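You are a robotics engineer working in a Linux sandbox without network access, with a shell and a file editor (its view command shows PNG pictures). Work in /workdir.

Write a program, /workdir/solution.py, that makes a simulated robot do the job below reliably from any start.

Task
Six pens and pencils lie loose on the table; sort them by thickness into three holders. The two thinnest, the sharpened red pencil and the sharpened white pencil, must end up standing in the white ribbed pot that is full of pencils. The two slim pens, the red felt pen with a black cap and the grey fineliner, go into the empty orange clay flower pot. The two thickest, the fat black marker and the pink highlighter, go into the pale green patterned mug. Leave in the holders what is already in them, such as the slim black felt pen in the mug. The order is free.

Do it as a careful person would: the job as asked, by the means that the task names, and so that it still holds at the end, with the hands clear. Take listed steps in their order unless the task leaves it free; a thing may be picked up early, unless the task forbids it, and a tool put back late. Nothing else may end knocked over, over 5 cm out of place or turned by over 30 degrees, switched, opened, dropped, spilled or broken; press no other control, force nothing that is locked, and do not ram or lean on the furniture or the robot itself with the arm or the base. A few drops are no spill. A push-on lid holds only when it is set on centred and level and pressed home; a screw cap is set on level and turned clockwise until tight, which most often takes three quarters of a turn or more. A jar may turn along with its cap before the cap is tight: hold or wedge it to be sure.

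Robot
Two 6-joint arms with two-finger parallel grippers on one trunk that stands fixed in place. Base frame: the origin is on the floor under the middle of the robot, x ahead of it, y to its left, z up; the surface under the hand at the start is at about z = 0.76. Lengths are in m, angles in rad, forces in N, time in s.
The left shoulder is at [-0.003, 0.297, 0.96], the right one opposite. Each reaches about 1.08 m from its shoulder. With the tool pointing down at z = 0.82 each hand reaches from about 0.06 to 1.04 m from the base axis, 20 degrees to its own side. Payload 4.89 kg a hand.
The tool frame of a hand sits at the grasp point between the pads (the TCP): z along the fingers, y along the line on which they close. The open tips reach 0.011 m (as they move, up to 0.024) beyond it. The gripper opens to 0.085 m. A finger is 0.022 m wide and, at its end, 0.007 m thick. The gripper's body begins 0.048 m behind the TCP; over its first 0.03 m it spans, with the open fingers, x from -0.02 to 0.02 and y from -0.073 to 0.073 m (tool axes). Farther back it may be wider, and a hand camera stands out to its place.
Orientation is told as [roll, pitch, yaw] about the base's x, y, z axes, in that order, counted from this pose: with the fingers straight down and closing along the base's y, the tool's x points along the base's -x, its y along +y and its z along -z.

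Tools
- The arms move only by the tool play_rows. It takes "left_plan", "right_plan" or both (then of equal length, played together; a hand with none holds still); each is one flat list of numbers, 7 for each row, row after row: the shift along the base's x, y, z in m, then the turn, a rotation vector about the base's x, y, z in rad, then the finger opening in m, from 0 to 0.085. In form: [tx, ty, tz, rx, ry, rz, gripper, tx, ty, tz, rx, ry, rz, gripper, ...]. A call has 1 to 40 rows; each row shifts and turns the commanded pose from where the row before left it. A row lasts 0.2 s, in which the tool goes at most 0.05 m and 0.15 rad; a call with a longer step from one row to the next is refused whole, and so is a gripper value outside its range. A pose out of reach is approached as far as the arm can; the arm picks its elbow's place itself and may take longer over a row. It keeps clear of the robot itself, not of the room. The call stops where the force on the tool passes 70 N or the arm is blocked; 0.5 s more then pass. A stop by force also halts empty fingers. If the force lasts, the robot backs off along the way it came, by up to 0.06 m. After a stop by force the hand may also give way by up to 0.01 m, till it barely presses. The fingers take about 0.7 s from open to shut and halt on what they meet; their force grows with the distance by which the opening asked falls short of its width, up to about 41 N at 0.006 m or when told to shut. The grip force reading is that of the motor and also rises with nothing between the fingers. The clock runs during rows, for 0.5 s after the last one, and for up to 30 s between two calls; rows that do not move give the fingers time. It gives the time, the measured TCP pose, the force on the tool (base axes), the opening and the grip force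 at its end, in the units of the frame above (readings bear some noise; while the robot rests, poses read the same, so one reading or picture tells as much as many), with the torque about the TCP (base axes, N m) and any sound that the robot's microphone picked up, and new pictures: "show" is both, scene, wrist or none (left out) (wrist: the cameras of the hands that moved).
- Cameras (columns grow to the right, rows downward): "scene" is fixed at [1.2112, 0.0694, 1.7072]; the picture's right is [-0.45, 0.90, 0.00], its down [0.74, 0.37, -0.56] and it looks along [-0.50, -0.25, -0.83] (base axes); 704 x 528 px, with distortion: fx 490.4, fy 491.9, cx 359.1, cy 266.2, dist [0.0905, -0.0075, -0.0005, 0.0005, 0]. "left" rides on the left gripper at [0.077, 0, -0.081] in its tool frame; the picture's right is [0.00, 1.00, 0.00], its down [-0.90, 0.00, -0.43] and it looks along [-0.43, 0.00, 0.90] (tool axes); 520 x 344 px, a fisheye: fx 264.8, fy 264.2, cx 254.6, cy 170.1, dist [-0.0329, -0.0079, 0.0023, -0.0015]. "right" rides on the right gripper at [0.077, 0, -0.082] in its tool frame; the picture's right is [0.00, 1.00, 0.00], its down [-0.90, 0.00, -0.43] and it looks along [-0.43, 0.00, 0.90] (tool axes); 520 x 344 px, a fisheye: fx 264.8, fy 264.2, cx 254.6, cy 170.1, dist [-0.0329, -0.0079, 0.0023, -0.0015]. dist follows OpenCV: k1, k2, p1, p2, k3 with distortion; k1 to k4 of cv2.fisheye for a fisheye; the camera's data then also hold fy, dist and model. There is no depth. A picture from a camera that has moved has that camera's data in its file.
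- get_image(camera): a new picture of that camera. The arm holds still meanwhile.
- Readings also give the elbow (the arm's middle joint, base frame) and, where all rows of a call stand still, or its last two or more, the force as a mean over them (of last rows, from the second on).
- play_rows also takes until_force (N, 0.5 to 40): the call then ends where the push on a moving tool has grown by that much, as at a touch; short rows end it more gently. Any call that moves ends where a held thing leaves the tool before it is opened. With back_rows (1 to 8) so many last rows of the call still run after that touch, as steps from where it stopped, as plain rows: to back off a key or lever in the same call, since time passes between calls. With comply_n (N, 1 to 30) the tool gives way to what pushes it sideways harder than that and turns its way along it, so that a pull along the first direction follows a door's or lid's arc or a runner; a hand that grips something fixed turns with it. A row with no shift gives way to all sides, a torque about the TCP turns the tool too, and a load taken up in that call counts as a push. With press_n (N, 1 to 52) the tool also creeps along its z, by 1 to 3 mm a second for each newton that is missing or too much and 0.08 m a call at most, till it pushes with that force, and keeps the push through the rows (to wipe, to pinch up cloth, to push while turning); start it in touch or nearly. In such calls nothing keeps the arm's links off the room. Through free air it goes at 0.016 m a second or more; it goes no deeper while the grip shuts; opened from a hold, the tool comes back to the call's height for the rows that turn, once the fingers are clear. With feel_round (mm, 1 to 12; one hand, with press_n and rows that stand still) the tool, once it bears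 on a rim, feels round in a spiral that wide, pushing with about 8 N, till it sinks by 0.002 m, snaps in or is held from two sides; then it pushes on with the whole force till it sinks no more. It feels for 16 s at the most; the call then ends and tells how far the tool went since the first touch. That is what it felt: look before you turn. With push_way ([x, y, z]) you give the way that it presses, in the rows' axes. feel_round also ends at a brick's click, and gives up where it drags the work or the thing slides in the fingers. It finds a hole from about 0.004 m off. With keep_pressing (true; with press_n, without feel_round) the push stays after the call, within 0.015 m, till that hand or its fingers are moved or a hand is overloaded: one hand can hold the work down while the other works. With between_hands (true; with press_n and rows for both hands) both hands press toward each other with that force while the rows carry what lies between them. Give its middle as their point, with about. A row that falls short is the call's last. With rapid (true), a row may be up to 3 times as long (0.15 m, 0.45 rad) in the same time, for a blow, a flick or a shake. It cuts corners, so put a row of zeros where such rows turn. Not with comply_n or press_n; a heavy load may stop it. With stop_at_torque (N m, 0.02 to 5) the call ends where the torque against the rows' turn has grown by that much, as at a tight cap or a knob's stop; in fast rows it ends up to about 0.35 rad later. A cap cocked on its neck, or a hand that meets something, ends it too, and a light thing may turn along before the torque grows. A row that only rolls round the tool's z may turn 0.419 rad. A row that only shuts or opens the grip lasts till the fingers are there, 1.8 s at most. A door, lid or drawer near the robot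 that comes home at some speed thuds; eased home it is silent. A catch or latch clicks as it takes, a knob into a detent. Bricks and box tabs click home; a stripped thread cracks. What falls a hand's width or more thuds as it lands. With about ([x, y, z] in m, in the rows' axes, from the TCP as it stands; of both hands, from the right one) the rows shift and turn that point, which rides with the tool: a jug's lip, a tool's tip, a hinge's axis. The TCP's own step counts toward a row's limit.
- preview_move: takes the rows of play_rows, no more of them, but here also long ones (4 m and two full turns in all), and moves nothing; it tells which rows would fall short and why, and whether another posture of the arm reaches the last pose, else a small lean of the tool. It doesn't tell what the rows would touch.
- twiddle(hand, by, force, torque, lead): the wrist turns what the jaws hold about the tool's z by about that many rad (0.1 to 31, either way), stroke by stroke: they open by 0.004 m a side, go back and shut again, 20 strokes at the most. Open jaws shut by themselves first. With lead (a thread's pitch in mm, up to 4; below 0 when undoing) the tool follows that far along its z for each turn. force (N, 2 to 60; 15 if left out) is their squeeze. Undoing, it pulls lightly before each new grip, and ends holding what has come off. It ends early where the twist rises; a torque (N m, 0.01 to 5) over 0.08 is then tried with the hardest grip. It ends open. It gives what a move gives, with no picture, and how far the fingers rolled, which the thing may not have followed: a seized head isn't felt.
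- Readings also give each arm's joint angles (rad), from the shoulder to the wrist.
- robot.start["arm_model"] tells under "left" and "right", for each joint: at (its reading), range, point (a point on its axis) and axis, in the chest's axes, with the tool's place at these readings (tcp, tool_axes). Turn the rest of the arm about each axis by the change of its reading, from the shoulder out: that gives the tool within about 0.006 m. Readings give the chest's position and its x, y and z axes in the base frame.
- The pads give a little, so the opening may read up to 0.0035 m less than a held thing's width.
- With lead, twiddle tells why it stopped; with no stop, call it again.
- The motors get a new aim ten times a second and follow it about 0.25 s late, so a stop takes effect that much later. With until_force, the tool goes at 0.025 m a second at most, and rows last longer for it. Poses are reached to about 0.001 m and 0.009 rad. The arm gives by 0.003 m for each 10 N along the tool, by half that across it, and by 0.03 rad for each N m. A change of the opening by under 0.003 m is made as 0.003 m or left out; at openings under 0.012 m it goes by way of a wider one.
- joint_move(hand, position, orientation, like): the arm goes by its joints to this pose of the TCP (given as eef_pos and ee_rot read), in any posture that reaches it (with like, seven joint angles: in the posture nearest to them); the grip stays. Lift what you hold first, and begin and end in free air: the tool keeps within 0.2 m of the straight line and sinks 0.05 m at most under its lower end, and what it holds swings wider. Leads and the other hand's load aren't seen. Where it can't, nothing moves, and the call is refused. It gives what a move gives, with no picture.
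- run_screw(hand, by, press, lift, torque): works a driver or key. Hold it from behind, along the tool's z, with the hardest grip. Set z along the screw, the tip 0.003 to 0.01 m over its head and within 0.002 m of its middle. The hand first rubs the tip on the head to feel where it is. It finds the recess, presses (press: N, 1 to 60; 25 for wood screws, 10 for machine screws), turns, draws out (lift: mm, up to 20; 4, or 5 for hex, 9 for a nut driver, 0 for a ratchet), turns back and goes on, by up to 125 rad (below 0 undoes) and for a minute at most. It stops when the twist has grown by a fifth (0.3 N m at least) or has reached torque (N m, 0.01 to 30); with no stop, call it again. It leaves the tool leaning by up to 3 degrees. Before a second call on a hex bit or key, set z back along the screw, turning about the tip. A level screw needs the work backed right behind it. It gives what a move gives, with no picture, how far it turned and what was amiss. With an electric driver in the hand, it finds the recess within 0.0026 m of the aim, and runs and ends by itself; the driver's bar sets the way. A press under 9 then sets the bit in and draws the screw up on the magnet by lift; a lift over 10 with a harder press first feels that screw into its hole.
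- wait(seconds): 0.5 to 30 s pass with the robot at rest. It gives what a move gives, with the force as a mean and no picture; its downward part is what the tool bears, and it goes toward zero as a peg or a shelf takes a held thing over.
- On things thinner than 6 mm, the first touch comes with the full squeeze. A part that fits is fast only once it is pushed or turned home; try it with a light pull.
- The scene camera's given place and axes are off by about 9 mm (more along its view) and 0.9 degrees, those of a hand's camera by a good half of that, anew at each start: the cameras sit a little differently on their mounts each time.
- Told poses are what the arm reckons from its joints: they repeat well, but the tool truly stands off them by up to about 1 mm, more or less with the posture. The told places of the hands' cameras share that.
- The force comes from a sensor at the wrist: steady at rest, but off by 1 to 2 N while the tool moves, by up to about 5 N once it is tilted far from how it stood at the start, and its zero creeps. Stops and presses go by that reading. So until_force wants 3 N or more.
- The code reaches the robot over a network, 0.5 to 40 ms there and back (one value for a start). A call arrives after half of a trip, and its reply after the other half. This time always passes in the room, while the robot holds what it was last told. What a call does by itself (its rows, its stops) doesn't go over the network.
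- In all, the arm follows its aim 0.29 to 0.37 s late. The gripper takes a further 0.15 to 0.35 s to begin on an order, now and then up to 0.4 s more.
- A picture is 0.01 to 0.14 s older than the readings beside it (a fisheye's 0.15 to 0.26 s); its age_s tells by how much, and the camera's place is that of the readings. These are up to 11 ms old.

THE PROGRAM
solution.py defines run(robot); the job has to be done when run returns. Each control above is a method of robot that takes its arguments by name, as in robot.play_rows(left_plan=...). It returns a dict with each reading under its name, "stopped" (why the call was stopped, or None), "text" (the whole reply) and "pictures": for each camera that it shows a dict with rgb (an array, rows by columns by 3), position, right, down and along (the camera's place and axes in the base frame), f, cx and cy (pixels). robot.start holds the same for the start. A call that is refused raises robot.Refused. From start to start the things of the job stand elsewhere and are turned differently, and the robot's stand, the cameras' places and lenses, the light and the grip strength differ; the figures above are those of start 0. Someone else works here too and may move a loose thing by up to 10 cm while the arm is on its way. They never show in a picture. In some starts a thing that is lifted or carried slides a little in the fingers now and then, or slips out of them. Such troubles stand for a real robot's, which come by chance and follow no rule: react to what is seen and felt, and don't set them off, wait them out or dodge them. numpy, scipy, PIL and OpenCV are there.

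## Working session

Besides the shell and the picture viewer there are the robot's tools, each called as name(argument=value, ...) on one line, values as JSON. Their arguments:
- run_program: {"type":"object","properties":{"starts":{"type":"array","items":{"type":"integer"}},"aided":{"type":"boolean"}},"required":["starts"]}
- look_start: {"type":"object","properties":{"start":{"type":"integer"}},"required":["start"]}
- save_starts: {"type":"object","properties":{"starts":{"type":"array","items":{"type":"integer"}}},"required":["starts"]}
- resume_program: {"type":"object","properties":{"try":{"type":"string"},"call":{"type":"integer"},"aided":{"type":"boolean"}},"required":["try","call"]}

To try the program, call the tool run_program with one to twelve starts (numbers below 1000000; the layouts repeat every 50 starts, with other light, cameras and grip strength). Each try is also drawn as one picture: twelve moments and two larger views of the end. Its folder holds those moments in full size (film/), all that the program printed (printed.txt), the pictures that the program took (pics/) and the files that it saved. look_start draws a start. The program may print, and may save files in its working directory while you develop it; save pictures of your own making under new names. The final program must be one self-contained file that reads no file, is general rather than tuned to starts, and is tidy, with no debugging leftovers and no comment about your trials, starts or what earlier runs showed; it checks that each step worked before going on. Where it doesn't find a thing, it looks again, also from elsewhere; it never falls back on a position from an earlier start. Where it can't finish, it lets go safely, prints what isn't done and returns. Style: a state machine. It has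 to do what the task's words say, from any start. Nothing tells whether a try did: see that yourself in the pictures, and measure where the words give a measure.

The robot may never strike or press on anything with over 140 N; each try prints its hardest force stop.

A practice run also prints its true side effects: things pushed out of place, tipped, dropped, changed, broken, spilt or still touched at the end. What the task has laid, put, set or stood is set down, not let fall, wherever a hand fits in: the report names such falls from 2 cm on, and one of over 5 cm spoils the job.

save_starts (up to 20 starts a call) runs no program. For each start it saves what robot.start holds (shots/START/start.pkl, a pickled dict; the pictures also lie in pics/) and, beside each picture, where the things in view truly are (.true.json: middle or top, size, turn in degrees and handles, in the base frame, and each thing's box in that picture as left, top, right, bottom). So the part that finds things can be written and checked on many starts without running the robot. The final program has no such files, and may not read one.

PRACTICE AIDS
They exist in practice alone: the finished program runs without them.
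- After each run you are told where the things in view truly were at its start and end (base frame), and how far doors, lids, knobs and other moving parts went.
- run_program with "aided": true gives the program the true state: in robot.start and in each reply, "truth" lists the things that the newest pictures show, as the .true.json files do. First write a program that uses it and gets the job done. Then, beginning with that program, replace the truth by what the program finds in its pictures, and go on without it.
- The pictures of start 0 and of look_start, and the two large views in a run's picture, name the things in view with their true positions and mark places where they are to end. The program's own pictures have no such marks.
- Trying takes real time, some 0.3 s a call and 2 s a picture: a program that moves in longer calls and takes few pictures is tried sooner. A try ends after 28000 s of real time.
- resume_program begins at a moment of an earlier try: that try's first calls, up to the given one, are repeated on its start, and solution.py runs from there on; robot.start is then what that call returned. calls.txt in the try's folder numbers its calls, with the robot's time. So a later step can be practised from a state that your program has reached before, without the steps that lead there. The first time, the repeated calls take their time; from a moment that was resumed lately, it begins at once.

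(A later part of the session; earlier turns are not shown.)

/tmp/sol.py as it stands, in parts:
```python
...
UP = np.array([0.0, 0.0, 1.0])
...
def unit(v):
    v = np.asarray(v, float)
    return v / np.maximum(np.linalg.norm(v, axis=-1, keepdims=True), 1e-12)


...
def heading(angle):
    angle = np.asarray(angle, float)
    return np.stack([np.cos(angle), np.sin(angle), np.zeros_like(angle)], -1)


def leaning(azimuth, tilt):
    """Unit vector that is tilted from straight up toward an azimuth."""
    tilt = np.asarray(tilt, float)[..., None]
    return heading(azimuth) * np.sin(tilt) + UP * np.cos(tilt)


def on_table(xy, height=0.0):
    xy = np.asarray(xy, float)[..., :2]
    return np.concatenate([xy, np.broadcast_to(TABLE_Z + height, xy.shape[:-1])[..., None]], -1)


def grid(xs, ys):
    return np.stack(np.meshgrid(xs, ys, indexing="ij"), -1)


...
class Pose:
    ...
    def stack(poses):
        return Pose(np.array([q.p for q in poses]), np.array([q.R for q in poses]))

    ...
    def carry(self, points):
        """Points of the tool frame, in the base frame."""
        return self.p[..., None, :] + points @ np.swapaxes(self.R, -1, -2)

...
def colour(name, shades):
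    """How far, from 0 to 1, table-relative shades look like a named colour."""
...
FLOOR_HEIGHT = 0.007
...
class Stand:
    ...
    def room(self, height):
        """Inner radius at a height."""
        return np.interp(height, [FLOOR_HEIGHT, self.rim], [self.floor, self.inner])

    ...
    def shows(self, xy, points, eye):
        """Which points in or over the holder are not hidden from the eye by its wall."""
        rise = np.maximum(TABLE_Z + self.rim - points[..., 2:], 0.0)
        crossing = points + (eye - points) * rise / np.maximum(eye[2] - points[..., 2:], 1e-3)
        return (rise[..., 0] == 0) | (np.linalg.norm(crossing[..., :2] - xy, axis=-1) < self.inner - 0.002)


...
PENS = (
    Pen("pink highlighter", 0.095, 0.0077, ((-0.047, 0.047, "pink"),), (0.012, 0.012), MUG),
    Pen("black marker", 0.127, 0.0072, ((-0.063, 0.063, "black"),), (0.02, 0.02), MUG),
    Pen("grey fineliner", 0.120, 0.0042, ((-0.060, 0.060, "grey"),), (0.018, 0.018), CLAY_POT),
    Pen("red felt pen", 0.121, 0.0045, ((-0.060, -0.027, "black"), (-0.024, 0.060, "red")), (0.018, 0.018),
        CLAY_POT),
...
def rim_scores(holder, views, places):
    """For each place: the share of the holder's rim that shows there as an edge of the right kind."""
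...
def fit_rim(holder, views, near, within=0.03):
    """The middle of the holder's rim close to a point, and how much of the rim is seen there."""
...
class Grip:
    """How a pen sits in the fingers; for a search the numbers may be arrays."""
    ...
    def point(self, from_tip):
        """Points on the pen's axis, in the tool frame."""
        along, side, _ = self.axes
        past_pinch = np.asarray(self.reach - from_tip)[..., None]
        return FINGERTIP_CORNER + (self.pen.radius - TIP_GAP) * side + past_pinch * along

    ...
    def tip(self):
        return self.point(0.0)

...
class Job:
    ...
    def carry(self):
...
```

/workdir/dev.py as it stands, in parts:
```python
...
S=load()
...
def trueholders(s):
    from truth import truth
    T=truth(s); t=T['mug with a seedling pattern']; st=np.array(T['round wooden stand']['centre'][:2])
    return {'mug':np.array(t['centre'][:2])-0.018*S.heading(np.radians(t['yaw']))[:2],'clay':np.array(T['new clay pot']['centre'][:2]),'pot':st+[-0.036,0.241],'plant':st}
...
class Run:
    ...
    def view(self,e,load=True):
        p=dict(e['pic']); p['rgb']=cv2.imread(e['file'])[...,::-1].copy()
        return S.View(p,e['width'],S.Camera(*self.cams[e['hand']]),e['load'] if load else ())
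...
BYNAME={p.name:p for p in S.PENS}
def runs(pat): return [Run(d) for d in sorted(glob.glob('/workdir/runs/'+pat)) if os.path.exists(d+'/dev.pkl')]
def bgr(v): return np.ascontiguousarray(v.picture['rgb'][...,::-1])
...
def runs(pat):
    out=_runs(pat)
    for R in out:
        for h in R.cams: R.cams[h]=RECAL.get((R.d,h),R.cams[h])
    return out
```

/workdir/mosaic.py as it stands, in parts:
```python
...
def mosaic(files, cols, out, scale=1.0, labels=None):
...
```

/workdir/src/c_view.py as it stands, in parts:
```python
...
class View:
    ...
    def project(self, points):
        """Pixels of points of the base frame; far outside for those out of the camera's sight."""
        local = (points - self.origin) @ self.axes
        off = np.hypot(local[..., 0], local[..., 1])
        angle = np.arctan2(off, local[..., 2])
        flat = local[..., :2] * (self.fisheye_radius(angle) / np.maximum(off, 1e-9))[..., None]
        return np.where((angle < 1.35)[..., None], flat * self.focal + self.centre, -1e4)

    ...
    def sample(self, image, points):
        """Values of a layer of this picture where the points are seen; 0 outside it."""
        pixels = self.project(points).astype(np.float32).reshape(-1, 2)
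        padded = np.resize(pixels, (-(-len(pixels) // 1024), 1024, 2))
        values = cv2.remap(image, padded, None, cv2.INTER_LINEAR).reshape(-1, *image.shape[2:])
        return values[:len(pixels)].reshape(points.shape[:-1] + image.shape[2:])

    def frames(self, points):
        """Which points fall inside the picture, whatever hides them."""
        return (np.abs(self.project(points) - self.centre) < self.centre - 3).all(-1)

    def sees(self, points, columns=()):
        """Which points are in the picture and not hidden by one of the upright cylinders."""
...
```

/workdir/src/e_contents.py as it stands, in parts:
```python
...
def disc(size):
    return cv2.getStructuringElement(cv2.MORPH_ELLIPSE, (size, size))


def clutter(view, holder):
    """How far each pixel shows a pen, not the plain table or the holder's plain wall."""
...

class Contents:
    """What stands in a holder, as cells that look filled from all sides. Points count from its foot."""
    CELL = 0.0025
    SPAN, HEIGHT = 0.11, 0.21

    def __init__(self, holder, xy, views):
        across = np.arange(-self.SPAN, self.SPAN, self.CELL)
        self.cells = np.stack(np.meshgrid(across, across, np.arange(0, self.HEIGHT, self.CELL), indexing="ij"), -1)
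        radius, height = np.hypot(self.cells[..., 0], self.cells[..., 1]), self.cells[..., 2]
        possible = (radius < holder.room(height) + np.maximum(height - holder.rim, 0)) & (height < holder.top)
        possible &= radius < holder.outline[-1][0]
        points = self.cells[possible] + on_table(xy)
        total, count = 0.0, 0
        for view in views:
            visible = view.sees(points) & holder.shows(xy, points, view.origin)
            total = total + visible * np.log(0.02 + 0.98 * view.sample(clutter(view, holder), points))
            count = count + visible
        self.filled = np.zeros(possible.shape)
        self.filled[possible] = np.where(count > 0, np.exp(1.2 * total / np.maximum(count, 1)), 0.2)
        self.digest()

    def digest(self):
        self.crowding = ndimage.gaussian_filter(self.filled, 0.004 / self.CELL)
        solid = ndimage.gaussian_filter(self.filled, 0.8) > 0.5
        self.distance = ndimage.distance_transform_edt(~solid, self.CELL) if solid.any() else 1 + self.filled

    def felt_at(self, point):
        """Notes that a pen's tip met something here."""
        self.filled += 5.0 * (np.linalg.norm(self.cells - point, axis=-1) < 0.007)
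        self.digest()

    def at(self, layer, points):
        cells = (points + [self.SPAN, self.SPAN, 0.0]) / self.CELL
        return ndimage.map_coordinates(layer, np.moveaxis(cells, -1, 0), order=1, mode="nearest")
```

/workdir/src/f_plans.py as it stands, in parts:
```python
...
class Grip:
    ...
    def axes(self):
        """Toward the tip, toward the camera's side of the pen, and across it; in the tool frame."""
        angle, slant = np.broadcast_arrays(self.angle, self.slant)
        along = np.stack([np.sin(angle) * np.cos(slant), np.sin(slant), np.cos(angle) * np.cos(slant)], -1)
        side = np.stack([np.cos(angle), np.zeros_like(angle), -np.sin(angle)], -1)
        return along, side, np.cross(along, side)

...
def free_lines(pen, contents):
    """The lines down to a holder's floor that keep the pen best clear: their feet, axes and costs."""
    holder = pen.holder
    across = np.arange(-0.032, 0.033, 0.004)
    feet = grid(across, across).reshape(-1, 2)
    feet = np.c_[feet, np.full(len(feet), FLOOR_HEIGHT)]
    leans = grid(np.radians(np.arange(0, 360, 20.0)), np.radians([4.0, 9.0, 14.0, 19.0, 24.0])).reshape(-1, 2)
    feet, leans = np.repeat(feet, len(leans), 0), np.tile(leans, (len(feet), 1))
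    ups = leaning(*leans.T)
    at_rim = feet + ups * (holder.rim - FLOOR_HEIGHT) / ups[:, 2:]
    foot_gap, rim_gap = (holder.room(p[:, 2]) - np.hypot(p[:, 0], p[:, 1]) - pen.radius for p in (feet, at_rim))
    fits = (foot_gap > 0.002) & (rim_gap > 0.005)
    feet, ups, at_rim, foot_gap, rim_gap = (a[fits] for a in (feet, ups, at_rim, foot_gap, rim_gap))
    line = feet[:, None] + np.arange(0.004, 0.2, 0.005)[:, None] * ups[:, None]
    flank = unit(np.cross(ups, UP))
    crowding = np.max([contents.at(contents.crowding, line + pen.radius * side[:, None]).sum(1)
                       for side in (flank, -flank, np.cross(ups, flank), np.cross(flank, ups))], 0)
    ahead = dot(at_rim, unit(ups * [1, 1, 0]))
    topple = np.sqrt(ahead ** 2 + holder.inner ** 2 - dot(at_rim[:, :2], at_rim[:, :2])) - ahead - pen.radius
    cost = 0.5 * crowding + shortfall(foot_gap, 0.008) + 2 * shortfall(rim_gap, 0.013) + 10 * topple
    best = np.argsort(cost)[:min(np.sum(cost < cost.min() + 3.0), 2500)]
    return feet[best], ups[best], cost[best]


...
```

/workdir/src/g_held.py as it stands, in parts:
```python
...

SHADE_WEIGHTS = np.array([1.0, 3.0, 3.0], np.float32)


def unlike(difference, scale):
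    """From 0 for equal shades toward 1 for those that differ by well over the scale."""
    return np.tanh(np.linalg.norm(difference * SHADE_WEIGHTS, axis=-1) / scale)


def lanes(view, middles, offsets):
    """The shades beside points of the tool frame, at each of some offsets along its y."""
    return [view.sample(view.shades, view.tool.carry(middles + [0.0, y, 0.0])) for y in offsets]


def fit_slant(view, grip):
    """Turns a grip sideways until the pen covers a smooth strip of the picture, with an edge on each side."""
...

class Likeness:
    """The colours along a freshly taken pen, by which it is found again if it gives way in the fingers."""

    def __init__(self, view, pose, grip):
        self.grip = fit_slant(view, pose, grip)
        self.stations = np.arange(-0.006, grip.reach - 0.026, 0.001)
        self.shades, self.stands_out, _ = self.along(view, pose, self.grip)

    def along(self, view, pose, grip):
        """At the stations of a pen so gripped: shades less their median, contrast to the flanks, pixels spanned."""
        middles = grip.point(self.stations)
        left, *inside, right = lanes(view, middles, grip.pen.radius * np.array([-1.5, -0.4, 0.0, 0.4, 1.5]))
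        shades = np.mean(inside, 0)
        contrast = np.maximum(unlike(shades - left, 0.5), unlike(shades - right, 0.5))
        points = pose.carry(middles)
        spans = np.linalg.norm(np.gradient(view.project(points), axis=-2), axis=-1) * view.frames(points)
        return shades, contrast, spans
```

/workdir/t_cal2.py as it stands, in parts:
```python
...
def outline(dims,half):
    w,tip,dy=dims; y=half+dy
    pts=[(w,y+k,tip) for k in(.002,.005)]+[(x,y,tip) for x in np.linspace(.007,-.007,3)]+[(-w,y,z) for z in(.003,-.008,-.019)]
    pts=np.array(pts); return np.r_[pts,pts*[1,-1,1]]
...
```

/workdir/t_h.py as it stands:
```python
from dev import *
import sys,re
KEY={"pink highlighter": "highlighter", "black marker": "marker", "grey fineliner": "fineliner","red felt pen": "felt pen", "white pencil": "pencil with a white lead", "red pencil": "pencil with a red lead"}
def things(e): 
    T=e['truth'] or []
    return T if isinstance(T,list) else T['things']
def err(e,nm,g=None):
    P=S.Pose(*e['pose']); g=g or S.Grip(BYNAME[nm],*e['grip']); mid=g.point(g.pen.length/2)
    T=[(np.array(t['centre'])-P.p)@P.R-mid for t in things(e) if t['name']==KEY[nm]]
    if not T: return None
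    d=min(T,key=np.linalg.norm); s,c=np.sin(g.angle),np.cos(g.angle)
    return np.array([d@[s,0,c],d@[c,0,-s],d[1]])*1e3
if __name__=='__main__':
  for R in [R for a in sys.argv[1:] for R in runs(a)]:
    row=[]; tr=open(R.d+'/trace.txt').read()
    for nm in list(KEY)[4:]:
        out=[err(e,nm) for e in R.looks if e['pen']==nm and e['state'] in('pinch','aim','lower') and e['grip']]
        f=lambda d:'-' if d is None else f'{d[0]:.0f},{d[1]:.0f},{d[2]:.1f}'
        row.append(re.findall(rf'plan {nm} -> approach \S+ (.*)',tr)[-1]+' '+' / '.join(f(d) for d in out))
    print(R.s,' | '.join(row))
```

```bash
cd /workdir; python - <<'E'
s=open('src/g_held.py').read()
a=s.index('class Likeness')
s=s[:a]+'''class Likeness:
    """The colours along a freshly taken pen, by which it is found again if it gives way in the fingers."""

    def __init__(self, view, grip):
        self.grip = fit_slant(view, grip)
        self.stations = np.arange(0.001, grip.reach - 0.022, 0.001)
        self.shades = self.along(view, self.grip)[0]

    def along(self, view, grip):
        """At the stations of a pen so gripped: its shades, its contrast to what is beside it, the pixels spanned."""
        middles = grip.point(self.stations)
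        left, *inside, right = lanes(view, middles, grip.pen.radius * np.array([-1.5, -0.4, 0.0, 0.4, 1.5]))
        shades = np.mean(inside, 0)
        contrast = np.maximum(unlike(shades - left, 0.3), unlike(shades - right, 0.3))
        points = view.tool.carry(middles)
        spans = np.linalg.norm(np.gradient(view.project(points), axis=-2), axis=-1) * view.frames(points)
        return shades, contrast, spans

    def refit(self, view):
        """The grip that a new picture shows, and the share of the pen that matches there (0 to 1).

        Its weight makes a pen either slide toward its tip, or droop away from the camera.
        """
        grip = self.grip
        gives = np.arange(-1.1 * grip.reach, 0.03, 0.0005)[:, None]
        for _ in range(2):
            grip = fit_slant(view, grip)
            shades, contrast, spans = self.along(view, self.given_way(grip.slant, gives))
            change = shades - self.shades
            change -= np.clip(np.median(change[:, len(self.stations) // 2:], 1, keepdims=True), -LIGHTING, LIGHTING)
            allowed = [0.6, 0.1, 0.1] + 0.35 * np.abs(self.shades - np.median(self.shades, 0))
            match = np.exp(-0.5 * np.sum((change / allowed) ** 2, -1)) * contrast
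            best = np.argmax(np.sum((match - 0.4) * spans, 1) - 200 * np.abs(gives[:, 0]))
            grip = self.given_way(grip.slant, gives[best, 0])
        return grip, np.average(match[best], weights=spans[best] + 1e-9)

    def given_way(self, slant, by):
        grip = self.grip
        return Grip(grip.pen, grip.angle + np.minimum(by, 0) / grip.reach, grip.reach + np.maximum(by, 0), slant)

'''
s=s.replace("np.float32)\n\n\ndef unlike","np.float32)\nLIGHTING = np.array([1.2, 0.5, 0.3])        # how far light and shadow can shift a pen's shades\n\n\ndef unlike")
open('src/g_held.py','w').write(s)
E
cat > t_held.py <<'E'
from t_h import *
E={}; bad=[]
for R in [R for a in sys.argv[1:] for R in runs(a)]:
    for nm in KEY:
        L=[e for e in R.looks if e['pen']==nm and e['state'] in('pinch','aim')][:3]
        g=S.Grip(BYNAME[nm],*L[0]['grip']); K=S.Likeness(R.view(L[0]),g); e0=err(L[0],nm)
        for k in (1,2):
            e=L[k]; v=R.view(e); f,m=K.refit(v); e['pose']=(v.tool.p,v.tool.R); a,b=err(e,nm),err(e,nm,f)
            give=((f.angle-g.angle)*g.reach+f.reach-g.reach)*1e3
            a=np.zeros(3) if a is None else a; b=np.zeros(3) if b is None else b
            E.setdefault((nm,k),[]).append((give,m,a[1],b[1],a[0],b[0]))
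            if abs(give)>9 or m<.5: bad.append((R,e,f,give,m))
for k,v in E.items():
    v=np.array(v); print(k,'give %.1f sd %.1f [%.0f %.0f] match min %.2f | side rms %.1f -> %.1f  along %.1f -> %.1f'%(v[:,0].mean(),v[:,0].std(),v[:,0].min(),v[:,0].max(),v[:,1].min(),*np.sqrt((v[:,2:]**2).mean(0))))
ims=[]
for R,e,f,give,m in bad[:16]:
    v=R.view(e); im=bgr(v).copy()
    for s in np.linspace(0,f.reach,7): cv2.circle(im,tuple(map(int,v.project(v.tool.carry(f.point(s)[None]))[0])),2,(0,255,0),-1)
    im=cv2.resize(im[:300,195:315],None,fx=1.45,fy=1.45); cv2.putText(im,f'{R.s} {give:.0f} {m:.2f}',(2,420),0,.5,(255,0,255),1); ims.append(im)
print(len(bad))
if ims: mosaic(ims,8,'v/x.png',1)
E
time python t_held.py '009*' '010*' '011*'
```

```text
('pink highlighter', 1) give -0.2 sd 0.2 [-0 0] match min 0.94 | side rms 0.5 -> 0.5  along 11.3 -> 11.3
('pink highlighter', 2) give -20.4 sd 28.8 [-75 11] match min 0.35 | side rms 0.6 -> 6.9  along 11.4 -> 16.1
('black marker', 1) give -0.2 sd 0.4 [-2 0] match min 0.95 | side rms 0.7 -> 0.6  along 11.9 -> 11.9
('black marker', 2) give -0.4 sd 1.3 [-4 1] match min 0.77 | side rms 0.9 -> 0.7  along 11.7 -> 11.8
('grey fineliner', 1) give -0.1 sd 0.2 [-0 0] match min 0.98 | side rms 0.9 -> 0.8  along 4.2 -> 4.3
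('grey fineliner', 2) give -0.5 sd 0.8 [-3 0] match min 0.90 | side rms 1.1 -> 1.0  along 4.2 -> 4.2
('red felt pen', 1) give -0.0 sd 0.2 [-0 0] match min 0.94 | side rms 1.0 -> 1.0  along 4.8 -> 4.9
('red felt pen', 2) give -0.2 sd 4.9 [-5 20] match min 0.55 | side rms 1.1 -> 0.8  along 4.8 -> 4.9
('white pencil', 1) give -0.1 sd 0.2 [-1 0] match min 0.73 | side rms 0.6 -> 0.6  along 1.7 -> 1.7
('white pencil', 2) give -0.9 sd 1.7 [-5 0] match min 0.73 | side rms 1.6 -> 1.2  along 1.7 -> 1.7
('red pencil', 1) give 0.4 sd 1.8 [-0 9] match min 0.77 | side rms 0.5 -> 0.5  along 1.6 -> 2.5
('red pencil', 2) give -6.2 sd 24.9 [-114 30] match min 0.38 | side rms 1.3 -> 1.0  along 2.1 -> 6.4
33
real	0m27.716s
user	0m27.245s
sys	0m0.596s
```

View /workdir/v/x.png

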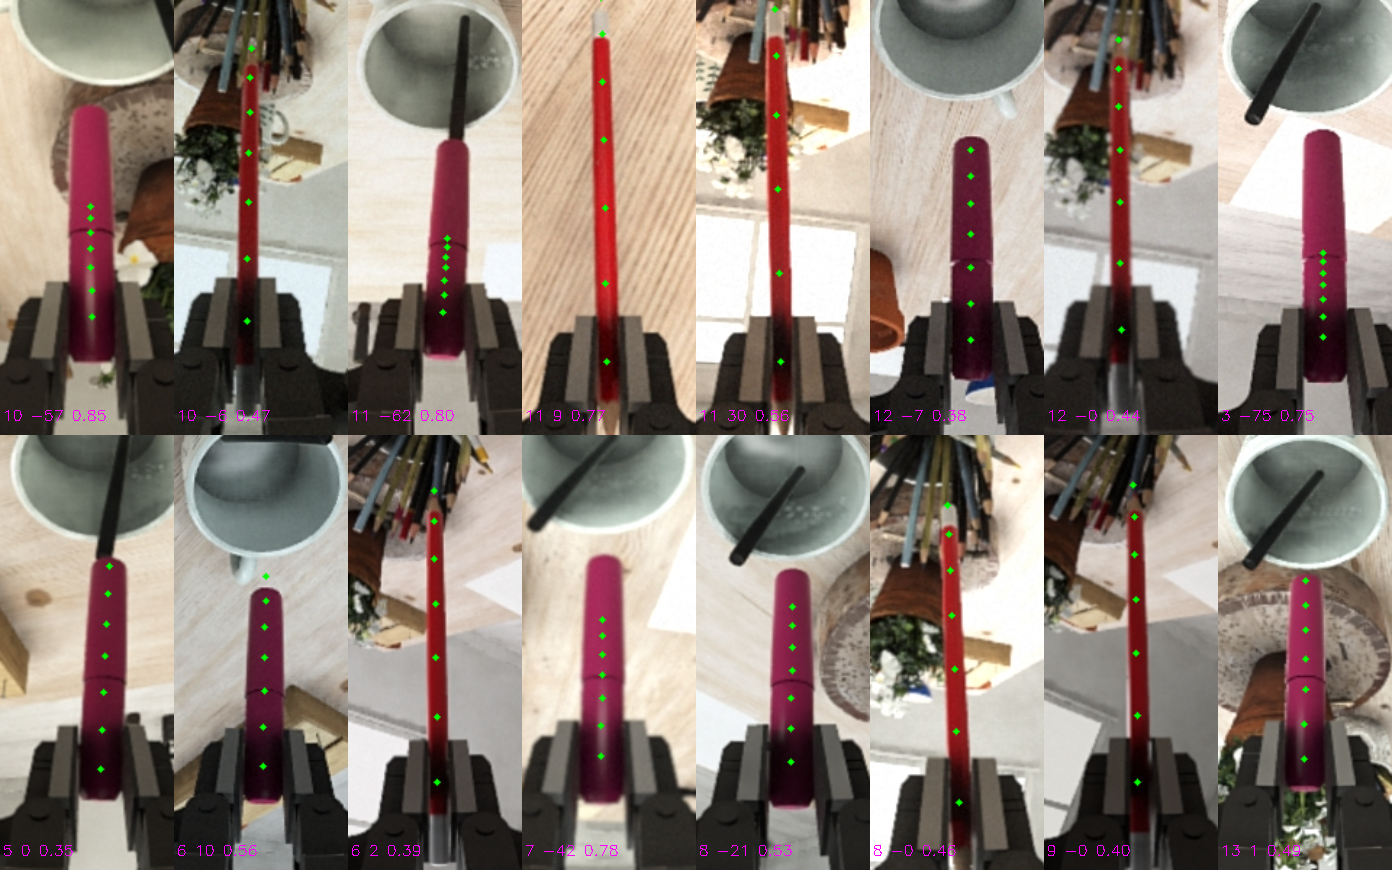

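```bash
cd /workdir; python - <<'E'
s=open('src/g_held.py').read()
s=s.replace('''            allowed = [0.6, 0.1, 0.1] + 0.35 * np.abs(self.shades - np.median(self.shades, 0))
''','''            allowed = [0.7, 0.1, 0.1] + 0.3 * np.linalg.norm(self.shades[:, 1:], axis=1, keepdims=True)
''')
s=s.replace('''        self.stations = np.arange(0.001, grip.reach - 0.022, 0.001)
''','''        stations = np.arange(0.001, grip.reach - 0.022, 0.001)
        self.stations = stations[view.frames(view.tool.carry(self.grip.point(stations)))]
''')
s=s.replace("LIGHTING = np.array([1.2, 0.5, 0.3])","LIGHTING = np.array([1.2, 0.25, 0.25])")
open('src/g_held.py','w').write(s)
E
python t_held.py '009*' '010*' '011*'
```

```text
('pink highlighter', 1) give 0.1 sd 0.2 [-0 0] match min 1.00 | side rms 0.5 -> 0.5  along 11.3 -> 11.4
('pink highlighter', 2) give -0.1 sd 0.5 [-2 1] match min 0.83 | side rms 0.6 -> 0.6  along 11.4 -> 11.5
('black marker', 1) give -0.2 sd 0.4 [-2 0] match min 0.96 | side rms 0.7 -> 0.6  along 11.9 -> 11.9
('black marker', 2) give -0.4 sd 1.2 [-4 1] match min 0.82 | side rms 0.9 -> 0.7  along 11.7 -> 11.8
('grey fineliner', 1) give -0.1 sd 0.2 [-0 0] match min 0.98 | side rms 0.9 -> 0.8  along 4.2 -> 4.3
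('grey fineliner', 2) give -0.5 sd 0.7 [-3 0] match min 0.93 | side rms 1.1 -> 1.0  along 4.2 -> 4.2
('red felt pen', 1) give -0.1 sd 0.2 [-0 0] match min 0.97 | side rms 1.0 -> 0.9  along 4.8 -> 4.9
('red felt pen', 2) give -0.8 sd 1.1 [-4 0] match min 0.63 | side rms 1.1 -> 0.9  along 4.8 -> 4.8
('white pencil', 1) give -0.1 sd 0.2 [-1 0] match min 0.73 | side rms 0.6 -> 0.6  along 1.7 -> 1.7
('white pencil', 2) give -0.8 sd 1.7 [-5 0] match min 0.78 | side rms 1.6 -> 1.2  along 1.7 -> 1.6
('red pencil', 1) give -0.0 sd 0.2 [-0 0] match min 0.95 | side rms 0.5 -> 0.4  along 1.6 -> 1.6
('red pencil', 2) give -1.1 sd 2.6 [-12 1] match min 0.70 | side rms 1.3 -> 1.1  along 2.1 -> 2.1
1
```

```bash
cd /workdir; cat > t_x.py <<'E'
from t_h import *
ims=[]
for R in runs('010*'):
    row=[]
    for nm in KEY:
        L=[e for e in R.looks if e['pen']==nm and e['state'] in('pinch','aim')][:3]
        g=S.Grip(BYNAME[nm],*L[0]['grip']); K=S.Likeness(R.view(L[0]),g); f,m=K.refit(R.view(L[2])); give=((f.angle-g.angle)*g.reach+f.reach-g.reach)*1e3
        row.append(f'{give:.0f}/{f.tip[1]*1e3:.0f}')
        if give<-8:
            for e in L: ims.append(cv2.resize(cv2.imread(e['file'])[:300,195:315],None,fx=2,fy=2))
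    print(R.s,row)
mosaic(ims,8,'v/x.png',1)
E
python t_x.py
```

```text
13 ['0/1', '0/1', '-0/0', '-0/-1', '-0/-2', '1/-5']
14 ['-0/-2', '0/-2', '-1/-0', '-3/-1', '-0/-0', '-0/-3']
15 ['0/1', '0/1', '-0/0', '-0/2', '0/2', '-0/2']
16 ['0/-2', '-0/2', '-0/-1', '0/-1', '-0/0', '-6/-1']
17 ['0/-2', '1/1', '-0/-1', '-1/-1', '0/-5', '-0/-1']
18 ['-2/-0', '-4/-0', '-3/-0', '-0/1', '-5/0', '-12/1']
19 ['-0/-0', '-0/2', '-1/3', '-1/3', '0/-1', '0/-13']
20 ['-0/1', '0/1', '-0/2', '-1/2', '0/0', '-2/0']
```

```bash
cd /workdir; python - <<'E'
s=open('src/e_contents.py').read()
a=s.index('class Contents')
s=s[:a]+'''class Contents:
    """What stands in a holder, as cells that look filled from all sides. Points count from its foot."""
    CELL = 0.0025
    SPAN, HEIGHT = 0.11, 0.21

    def __init__(self, holder, xy, views, before=None):
        across = np.arange(-self.SPAN, self.SPAN, self.CELL)
        self.cells = np.stack(np.meshgrid(across, across, np.arange(0, self.HEIGHT, self.CELL), indexing="ij"), -1)
        radius, height = np.hypot(self.cells[..., 0], self.cells[..., 1]), self.cells[..., 2]
        possible = (radius < holder.room(height) + np.maximum(height - holder.rim, 0)) & (height < holder.top)
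        possible &= radius < holder.outline[-1][0]
        points = self.cells[possible] + on_table(xy)
        total, count = 0.0, 0
        for view in views:
            visible = view.sees(points) & holder.shows(xy, points, view.origin)
            total = total + visible * np.log(0.02 + 0.98 * view.sample(clutter(view, holder), points))
            count = count + visible
        self.filled = np.zeros(possible.shape)
        self.filled[possible] = np.where(count > 0, np.exp(1.2 * total / np.maximum(count, 1)), 0.2)
        solid = ndimage.gaussian_filter(self.filled, 0.8) > 0.5
        self.distance = ndimage.distance_transform_edt(~solid, self.CELL) if solid.any() else 1 + self.filled
        # A pen that was put in may be brushed, unlike those that were there: what is new counts half.
        self.added = self.filled - (self.filled if before is None else before.filled)
        self.crowding = ndimage.gaussian_filter(self.filled - 0.5 * self.added, 0.004 / self.CELL)

    def felt_at(self, point):
        """Notes that a pen's tip met something here."""
        self.crowding += 3.0 * np.exp(-0.5 * np.sum(((self.cells - point) / 0.006) ** 2, -1))

    def at(self, layer, points):
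        cells = (points + [self.SPAN, self.SPAN, 0.0]) / self.CELL
        return ndimage.map_coordinates(layer, np.moveaxis(cells, -1, 0), order=1, mode="nearest")

    def newcomer(self, pen):
        """How far, from 0 to 1, something new and as long as the pen stands on the holder's floor."""
        holder = pen.holder
        across = np.arange(-holder.floor, holder.floor, 0.003)
        feet = grid(across, across).reshape(-1, 2)
        feet = feet[np.linalg.norm(feet, axis=1) < holder.floor]
        feet = np.c_[feet, np.full(len(feet), FLOOR_HEIGHT)][:, None, None]
        rests = (holder.inner - pen.radius) * heading(np.radians(np.arange(0, 360, 4.0))) + holder.rim * UP
        lines = feet + unit(rests[:, None] - feet) * np.linspace(0.3, 0.95, 16)[:, None] * pen.length
        return self.at(self.added, lines).mean(-1).max()

'''
open('src/e_contents.py','w').write(s)
E
cat > t_new.py <<'E'
from t_h import *
P={};N={};last={};RIM={}
for R in [R for a in sys.argv[1:] for R in runs(a)]:
    for i,(hd,k) in enumerate(((S.MUG,'mug'),(S.CLAY_POT,'clay'),(S.PENCIL_POT,'pot'))):
        pens=S.PENS[2*i:2*i+2]; C=None; true=trueholders(R.s%50)[k]
        for st,pen in(('choose',pens[0]),('confirm',pens[0]),('confirm',pens[1])):
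            V=[R.view(e) for e in R.looks if e['state']==st and e['pen']==pen.name][:5 if i==2 else 3]
            xy=S.fit_rim(hd,V,true,.006)[0]
            if C is None and k in last and i: N.setdefault(k,[]).append(S.Contents(hd,xy,V,last[k]).newcomer(pen))
            C=S.Contents(hd,xy,V,C)
            if st=='choose': last[k]=C
            else: P.setdefault(pen.name,[]).append(C.newcomer(pen))
            if pen is pens[0]:
              for v in V:
                f,sc=S.fit_rim(hd,[v],xy,.014); a=np.random.uniform(0,6.3); sh=xy+np.random.uniform(.025,.1)*S.heading(a)[:2]
                RIM.setdefault(k,[]).append((np.linalg.norm(f-xy)*1e3,sc,S.rim_scores(hd,[v],xy[None])[0],S.rim_scores(hd,[v],sh[None])[0]))
for D in P,N:
    for k,v in D.items(): print(k,np.round(np.sort(v)[[0,1,2,len(v)//2,-2,-1]],2))
for k,v in RIM.items(): print(k,'shift,best,at,false\n',np.round(np.percentile(v,[0,2,10,50,90,98,100],axis=0).T,2))
E
time python t_new.py '009*' '010*' '011*'
```

```text
pink highlighter [0.46 0.46 0.55 0.99 0.99 0.99]
black marker [0.11 0.14 0.15 0.36 0.93 0.95]
grey fineliner [0.68 0.72 0.73 0.79 0.88 0.89]
red felt pen [0.57 0.87 0.89 0.97 0.98 0.99]
white pencil [0.35 0.43 0.44 0.52 0.69 0.76]
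red pencil [0.51 0.59 0.66 0.78 0.89 0.92]
clay [0.01 0.03 0.03 0.07 0.19 0.24]
pot [0.14 0.24 0.26 0.41 0.58 0.58]
mug shift,best,at,false
 [[0.   0.   0.   0.5  1.41 2.24 2.24]
 [0.48 0.53 0.61 0.69 0.75 0.76 0.77]
 [0.48 0.53 0.59 0.69 0.74 0.76 0.76]
 [0.   0.   0.02 0.07 0.17 0.24 0.31]]
clay shift,best,at,false
 [[0.   0.   0.   0.5  0.71 1.11 1.12]
 [0.6  0.62 0.65 0.68 0.71 0.71 0.72]
 [0.6  0.62 0.64 0.67 0.7  0.71 0.72]
 [0.   0.01 0.01 0.03 0.09 0.12 0.14]]
pot shift,best,at,false
 [[0.   0.   0.   0.71 2.   2.69 3.2 ]
 [0.42 0.44 0.46 0.48 0.51 0.52 0.56]
 [0.39 0.42 0.44 0.47 0.5  0.52 0.54]
 [0.01 0.04 0.06 0.14 0.21 0.25 0.32]]
real	1m6.166s
user	1m32.366s
sys	0m1.416s
```

```bash
cd /workdir; python - <<'E'
s=open('src/e_contents.py').read()
a=s.index('        points = self.cells[possible] + on_table(xy)'); b=s.index('    def felt_at')
s=s[:a]+'''        points, pens = self.cells[possible] + on_table(xy), [pen for pen in PENS if pen.holder is holder]
        total, count = 0.0, 0
        for view in views:
            visible = (view.sees(points) & holder.shows(xy, points, view.origin))[:, None]
            layers = np.dstack([clutter(view, holder)] + [barrel(view, pen, xy) for pen in pens])
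            total, count = total + visible * np.log(0.02 + 0.98 * view.sample(layers, points)), count + visible
        shown = np.zeros(possible.shape + (1 + len(pens),))
        shown[possible] = np.where(count > 0, np.exp(1.2 * total / np.maximum(count, 1)), 0.2)
        self.filled, *barrels = np.moveaxis(shown, -1, 0)
        self.barrels = dict(zip(pens, barrels))
        solid = ndimage.gaussian_filter(self.filled, 0.8) > 0.5
        self.distance = ndimage.distance_transform_edt(~solid, self.CELL) if solid.any() else 1 + self.filled
        # A pen that was put in may be brushed, unlike those that were there: what is new counts half.
        usual = self.filled if before is None else (self.filled + before.filled) / 2
        self.crowding = ndimage.gaussian_filter(usual, 0.004 / self.CELL)

'''+s[b:]
s=s.replace('''class Contents''','''def barrel(view, pen, xy):
    """How far each pixel shows something of this pen's colour and thickness, for a pen in a holder."""
    pixels = pen.radius * view.focal[0] / np.linalg.norm(view.origin - on_table(xy, 0.07))
    paint = colour(pen.bands[-1][2], view.shades).astype(np.float32)
    return cv2.dilate(cv2.erode(paint, disc(2 * int(0.7 * pixels) + 1)), disc(2 * int(pixels) + 1))


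class Contents''')
s=s.replace('''    def newcomer(self, pen):
        """How far, from 0 to 1, something new and as long as the pen stands on the holder's floor."""''','''    def gained(self, pen, before):
        """How clearly, from 0 to 1, this pen leans on the holder's rim where it did not before."""''')
s=s.replace("self.at(self.added, lines)","self.at(self.barrels[pen] - before.barrels[pen], lines)")
open('src/e_contents.py','w').write(s)
E
cat > t_new.py <<'E'
from t_h import *
P={};N={};last={}
for R in [R for a in sys.argv[1:] for R in runs(a)]:
    for i,(hd,k) in enumerate(((S.MUG,'mug'),(S.CLAY_POT,'clay'),(S.PENCIL_POT,'pot'))):
        pens=S.PENS[2*i:2*i+2]; C=[]; true=trueholders(R.s%50)[k]
        for st,pen in(('choose',pens[0]),('confirm',pens[0]),('confirm',pens[1])):
            V=[R.view(e) for e in R.looks if e['state']==st and e['pen']==pen.name][:5 if i==2 else 3]
            C.append(S.Contents(hd,S.fit_rim(hd,V,true,.006)[0],V))
        for j in(0,1): P.setdefault(pens[j].name,[]).append((C[j+1].gained(pens[j],C[j]),R.s))
        N.setdefault(pens[1].name,[]).append((C[1].gained(pens[1],C[0]),R.s)); N.setdefault(pens[0].name,[]).append((C[2].gained(pens[0],C[1]),R.s))
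        if k in last: N.setdefault(pens[0].name+' x',[]).append((C[0].gained(pens[0],last[k]),R.s))
        last[k]=C[0]
for D in P,N:
    for k,v in D.items(): v=np.array(sorted(v)); print(k,np.round(v[[0,1,2,len(v)//2,-3,-2,-1],0],2),v[[0,-1],1])
E
time python t_new.py '009*' '010*' '011*'
```

```text
pink highlighter [0.2  0.25 0.29 0.99 0.99 0.99 0.99] [500525.  30323.]
black marker [0.27 0.28 0.42 0.59 0.97 0.98 0.99] [   15. 30323.]
grey fineliner [0.3  0.3  0.34 0.53 0.69 0.71 0.75] [  7. 728.]
red felt pen [0.1  0.12 0.4  0.98 0.99 0.99 0.99] [627.  13.]
white pencil [0.03 0.04 0.05 0.15 0.29 0.29 0.3 ] [19.  7.]
red pencil [0.57 0.59 0.69 0.84 0.86 0.86 0.87] [  13. 9829.]
black marker [0.03 0.17 0.18 0.31 0.63 0.64 0.77] [19.  1.]
pink highlighter [0.   0.02 0.02 0.12 0.35 0.97 0.99] [  121. 30323.]
red felt pen [0. 0. 0. 0. 0. 0. 0.] [   10. 30323.]
grey fineliner [0.   0.01 0.01 0.05 0.16 0.18 0.21] [ 6. 18.]
red pencil [0.01 0.02 0.02 0.05 0.07 0.08 0.08] [121.   5.]
white pencil [0.02 0.02 0.02 0.07 0.24 0.25 0.28] [16. 11.]
pink highlighter x [0. 0. 0. 0. 0. 0. 0.] [ 6. 14.]
grey fineliner x [0. 0. 0. 0. 0. 0. 0.] [  19. 9829.]
white pencil x [0.04 0.04 0.05 0.1  0.17 0.18 0.23] [ 5. 17.]
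real	1m10.582s
user	1m31.269s
sys	0m2.457s
```

```bash
cd /workdir; cat > t_x.py <<'E'
from t_h import *
ims=[]
for pat,pen,k,show in (('011_start500525',0,'mug',0),('011_start627',3,'clay',3),('009_start1',0,'mug',1),('010_start15',1,'mug',1),('010_start19',4,'pot',4),('009_start7',2,'clay',2)):
    R=runs(pat)[0]; xy=trueholders(R.s%50)[k]
    for e in [e for e in R.looks if e['state']=='confirm' and e['pen']==S.PENS[pen].name][:3]:
        v=R.view(e); c=v.project(S.on_table(xy,0.08)); cut=lambda im:cv2.resize(cv2.getRectSubPix(im,(150,150),(float(c[0]),float(c[1]))),None,fx=1.5,fy=1.5,interpolation=cv2.INTER_CUBIC)
        ims+=[cut(bgr(v)),cv2.cvtColor(cut((255*S.barrel(v,S.PENS[show],xy)).astype(np.uint8)),cv2.COLOR_GRAY2BGR)]
mosaic(ims,6,'v/x.png',1)
E
python t_x.py
```

```text
(no output)
```

View /workdir/v/x.png

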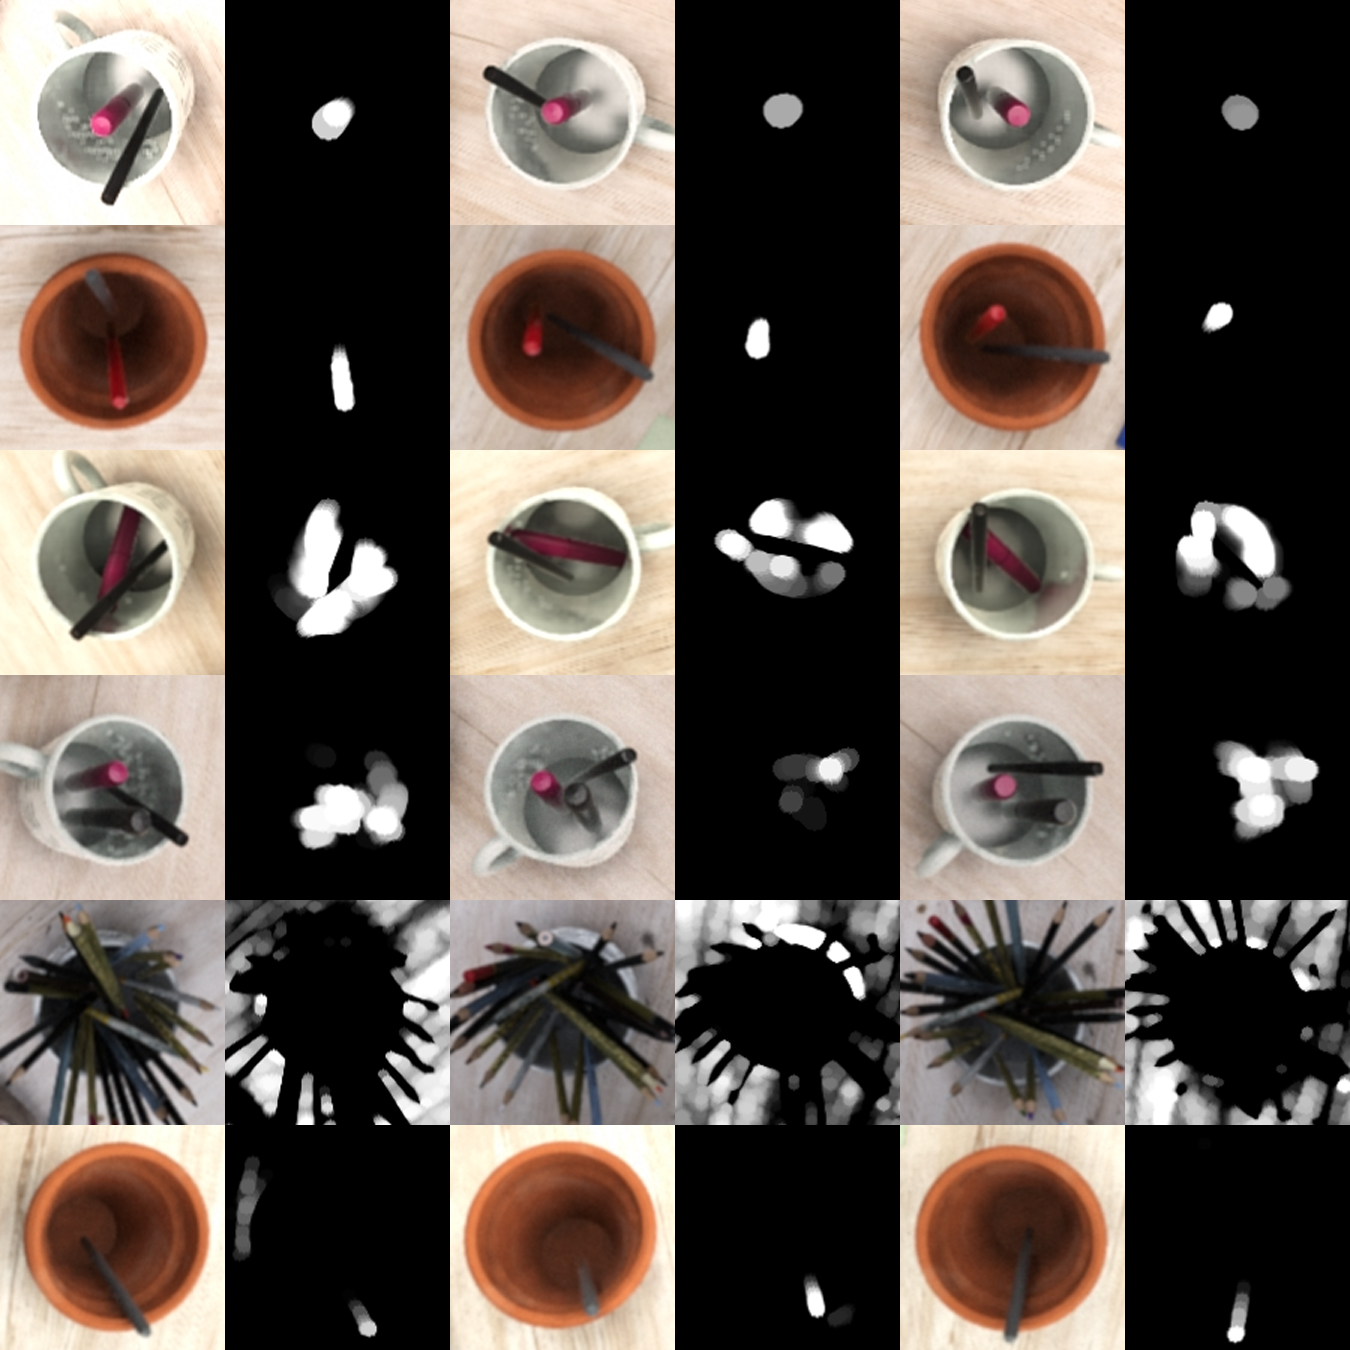

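```bash
cd /workdir; python - <<'E'
s=open('src/e_contents.py').read()
a=s.index('def barrel')
s=s[:a]+'''def standing_lines(holder, spacing, tilts):
    """Feet all over a holder's floor, each with every lean at these tilts (degrees): the feet and the axes."""
    across = np.arange(-holder.floor, holder.floor, spacing)
    feet = grid(across, across).reshape(-1, 2)
    feet = feet[np.linalg.norm(feet, axis=1) < holder.floor]
    ups = np.concatenate([leaning(np.linspace(0, 2 * np.pi, 6 + int(1.3 * tilt), endpoint=False), np.radians(tilt))
                          for tilt in tilts])
    return np.repeat(np.c_[feet, np.full(len(feet), FLOOR_HEIGHT)], len(ups), 0), np.tile(ups, (len(feet), 1))


class Contents:
    """What stands in a holder, as cells that look filled from all sides. Points count from its foot."""
    CELL = 0.0025
    SPAN, HEIGHT = 0.11, 0.21

    def __init__(self, holder, xy, views, before=None):
        across = np.arange(-self.SPAN, self.SPAN, self.CELL)
        self.cells = np.stack(np.meshgrid(across, across, np.arange(0, self.HEIGHT, self.CELL), indexing="ij"), -1)
        radius, height = np.hypot(self.cells[..., 0], self.cells[..., 1]), self.cells[..., 2]
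        possible = (radius < holder.room(height) + np.maximum(height - holder.rim, 0)) & (height < holder.top)
        possible &= radius < holder.outline[-1][0]
        points = self.cells[possible] + on_table(xy)
        total, count = 0.0, 0
        for view in views:
            visible = view.sees(points) & holder.shows(xy, points, view.origin)
            total = total + visible * np.log(0.02 + 0.98 * view.sample(clutter(view, holder), points))
            count = count + visible
        self.filled = np.zeros(possible.shape)
        self.filled[possible] = np.where(count > 0, np.exp(1.2 * total / np.maximum(count, 1)), 0.2)
        solid = ndimage.gaussian_filter(self.filled, 0.8) > 0.5
        self.distance = ndimage.distance_transform_edt(~solid, self.CELL) if solid.any() else 1 + self.filled
        # A pen that was put in may be brushed, unlike those that were there: what is new counts half.
        self.added = self.filled - (self if before is None else before).filled
        self.crowding = ndimage.gaussian_filter(self.filled - 0.5 * self.added, 0.004 / self.CELL)

    def at(self, layer, points):
        cells = (points + [self.SPAN, self.SPAN, 0.0]) / self.CELL
        return ndimage.map_coordinates(layer, np.moveaxis(cells, -1, 0), order=1, mode="nearest")

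    def felt_at(self, point):
        """Notes that a pen's tip met something here."""
        self.crowding += 3.0 * np.exp(-0.5 * np.sum(((self.cells - point) / 0.006) ** 2, -1))

    def newcomer(self, pen):
        """How clearly, from 0 to 1, something new and as long as the pen stands in the holder."""
        feet, ups = standing_lines(pen.holder, 0.004, range(0, 51, 3))
        lines = feet[:, None] + ups[:, None] * np.linspace(0.3, 0.9, 12)[:, None] * pen.length
        return self.at(self.added, lines).mean(1).max()

'''
open('src/e_contents.py','w').write(s)
s=open('src/f_plans.py').read()
a=s.index('    across = np.arange(-0.032'); b=s.index('    at_rim = feet')
s=s[:a]+'''    feet, ups = standing_lines(holder, 0.003, (5, 9, 13, 18, 24))
'''+s[b:]
open('src/f_plans.py','w').write(s)
E
cat > t_new.py <<'E'
from t_h import *
P={};N={};last={}
for R in [R for a in sys.argv[1:] for R in runs(a)]:
    for i,(hd,k) in enumerate(((S.MUG,'mug'),(S.CLAY_POT,'clay'),(S.PENCIL_POT,'pot'))):
        pens=S.PENS[2*i:2*i+2]; C=None; true=trueholders(R.s%50)[k]
        for st,pen in(('choose',pens[0]),('confirm',pens[0]),('confirm',pens[1])):
            V=[R.view(e) for e in R.looks if e['state']==st and e['pen']==pen.name][:5 if i==2 else 3]
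            xy=S.fit_rim(hd,V,true,.006)[0]
            C=S.Contents(hd,xy,V,C)
            if st!='choose': P.setdefault(pen.name,[]).append((C.newcomer(pen),R.s))
for D in P,N:
    for k,v in D.items(): v=np.array(sorted(v)); print(k,np.round(v[[0,1,2,len(v)//2,-3,-2,-1],0],2),v[[0,-1],1])
E
time python t_new.py '009*' '010*' '011*'
```

```text
pink highlighter [0.97 0.98 0.98 0.99 0.99 0.99 0.99] [   18. 30323.]
black marker [0.2  0.39 0.4  0.75 0.95 0.97 0.97] [    7. 30323.]
grey fineliner [0.7  0.72 0.75 0.84 0.91 0.92 0.92] [ 1. 16.]
red felt pen [0.88 0.91 0.92 0.96 0.98 0.98 0.99] [6. 5.]
white pencil [0.62 0.63 0.64 0.72 0.82 0.82 0.87] [3. 1.]
red pencil [0.55 0.63 0.7  0.82 0.9  0.91 0.94] [6. 8.]
real	1m14.616s
user	1m32.444s
sys	0m4.352s
```

```bash
cd /workdir; cat > t_x.py <<'E'
from t_h import *
ims=[]
for pat,pen,k in (('009_start7',0,'mug'),('009_start7',1,'mug'),('009_start1',0,'mug'),('010_start15',0,'mug'),('011_start627',2,'clay'),('010_start19',2,'clay')):
    R=runs(pat)[0]; xy=trueholders(R.s%50)[k]
    for e in [e for e in R.looks if e['state']=='confirm' and e['pen']==S.PENS[pen].name][:3]:
        v=R.view(e); c=v.project(S.on_table(xy,0.08)); cut=lambda im:cv2.resize(cv2.getRectSubPix(im,(150,150),(float(c[0]),float(c[1]))),None,fx=1.2,fy=1.2,interpolation=cv2.INTER_CUBIC)
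        ims+=[cut(bgr(v)),cv2.cvtColor(cut((255*S.clutter(v,S.PENS[pen].holder)).astype(np.uint8)),cv2.COLOR_GRAY2BGR)]
mosaic(ims,6,'v/x.png',1)
E
python t_x.py
```

```text
(no output)
```

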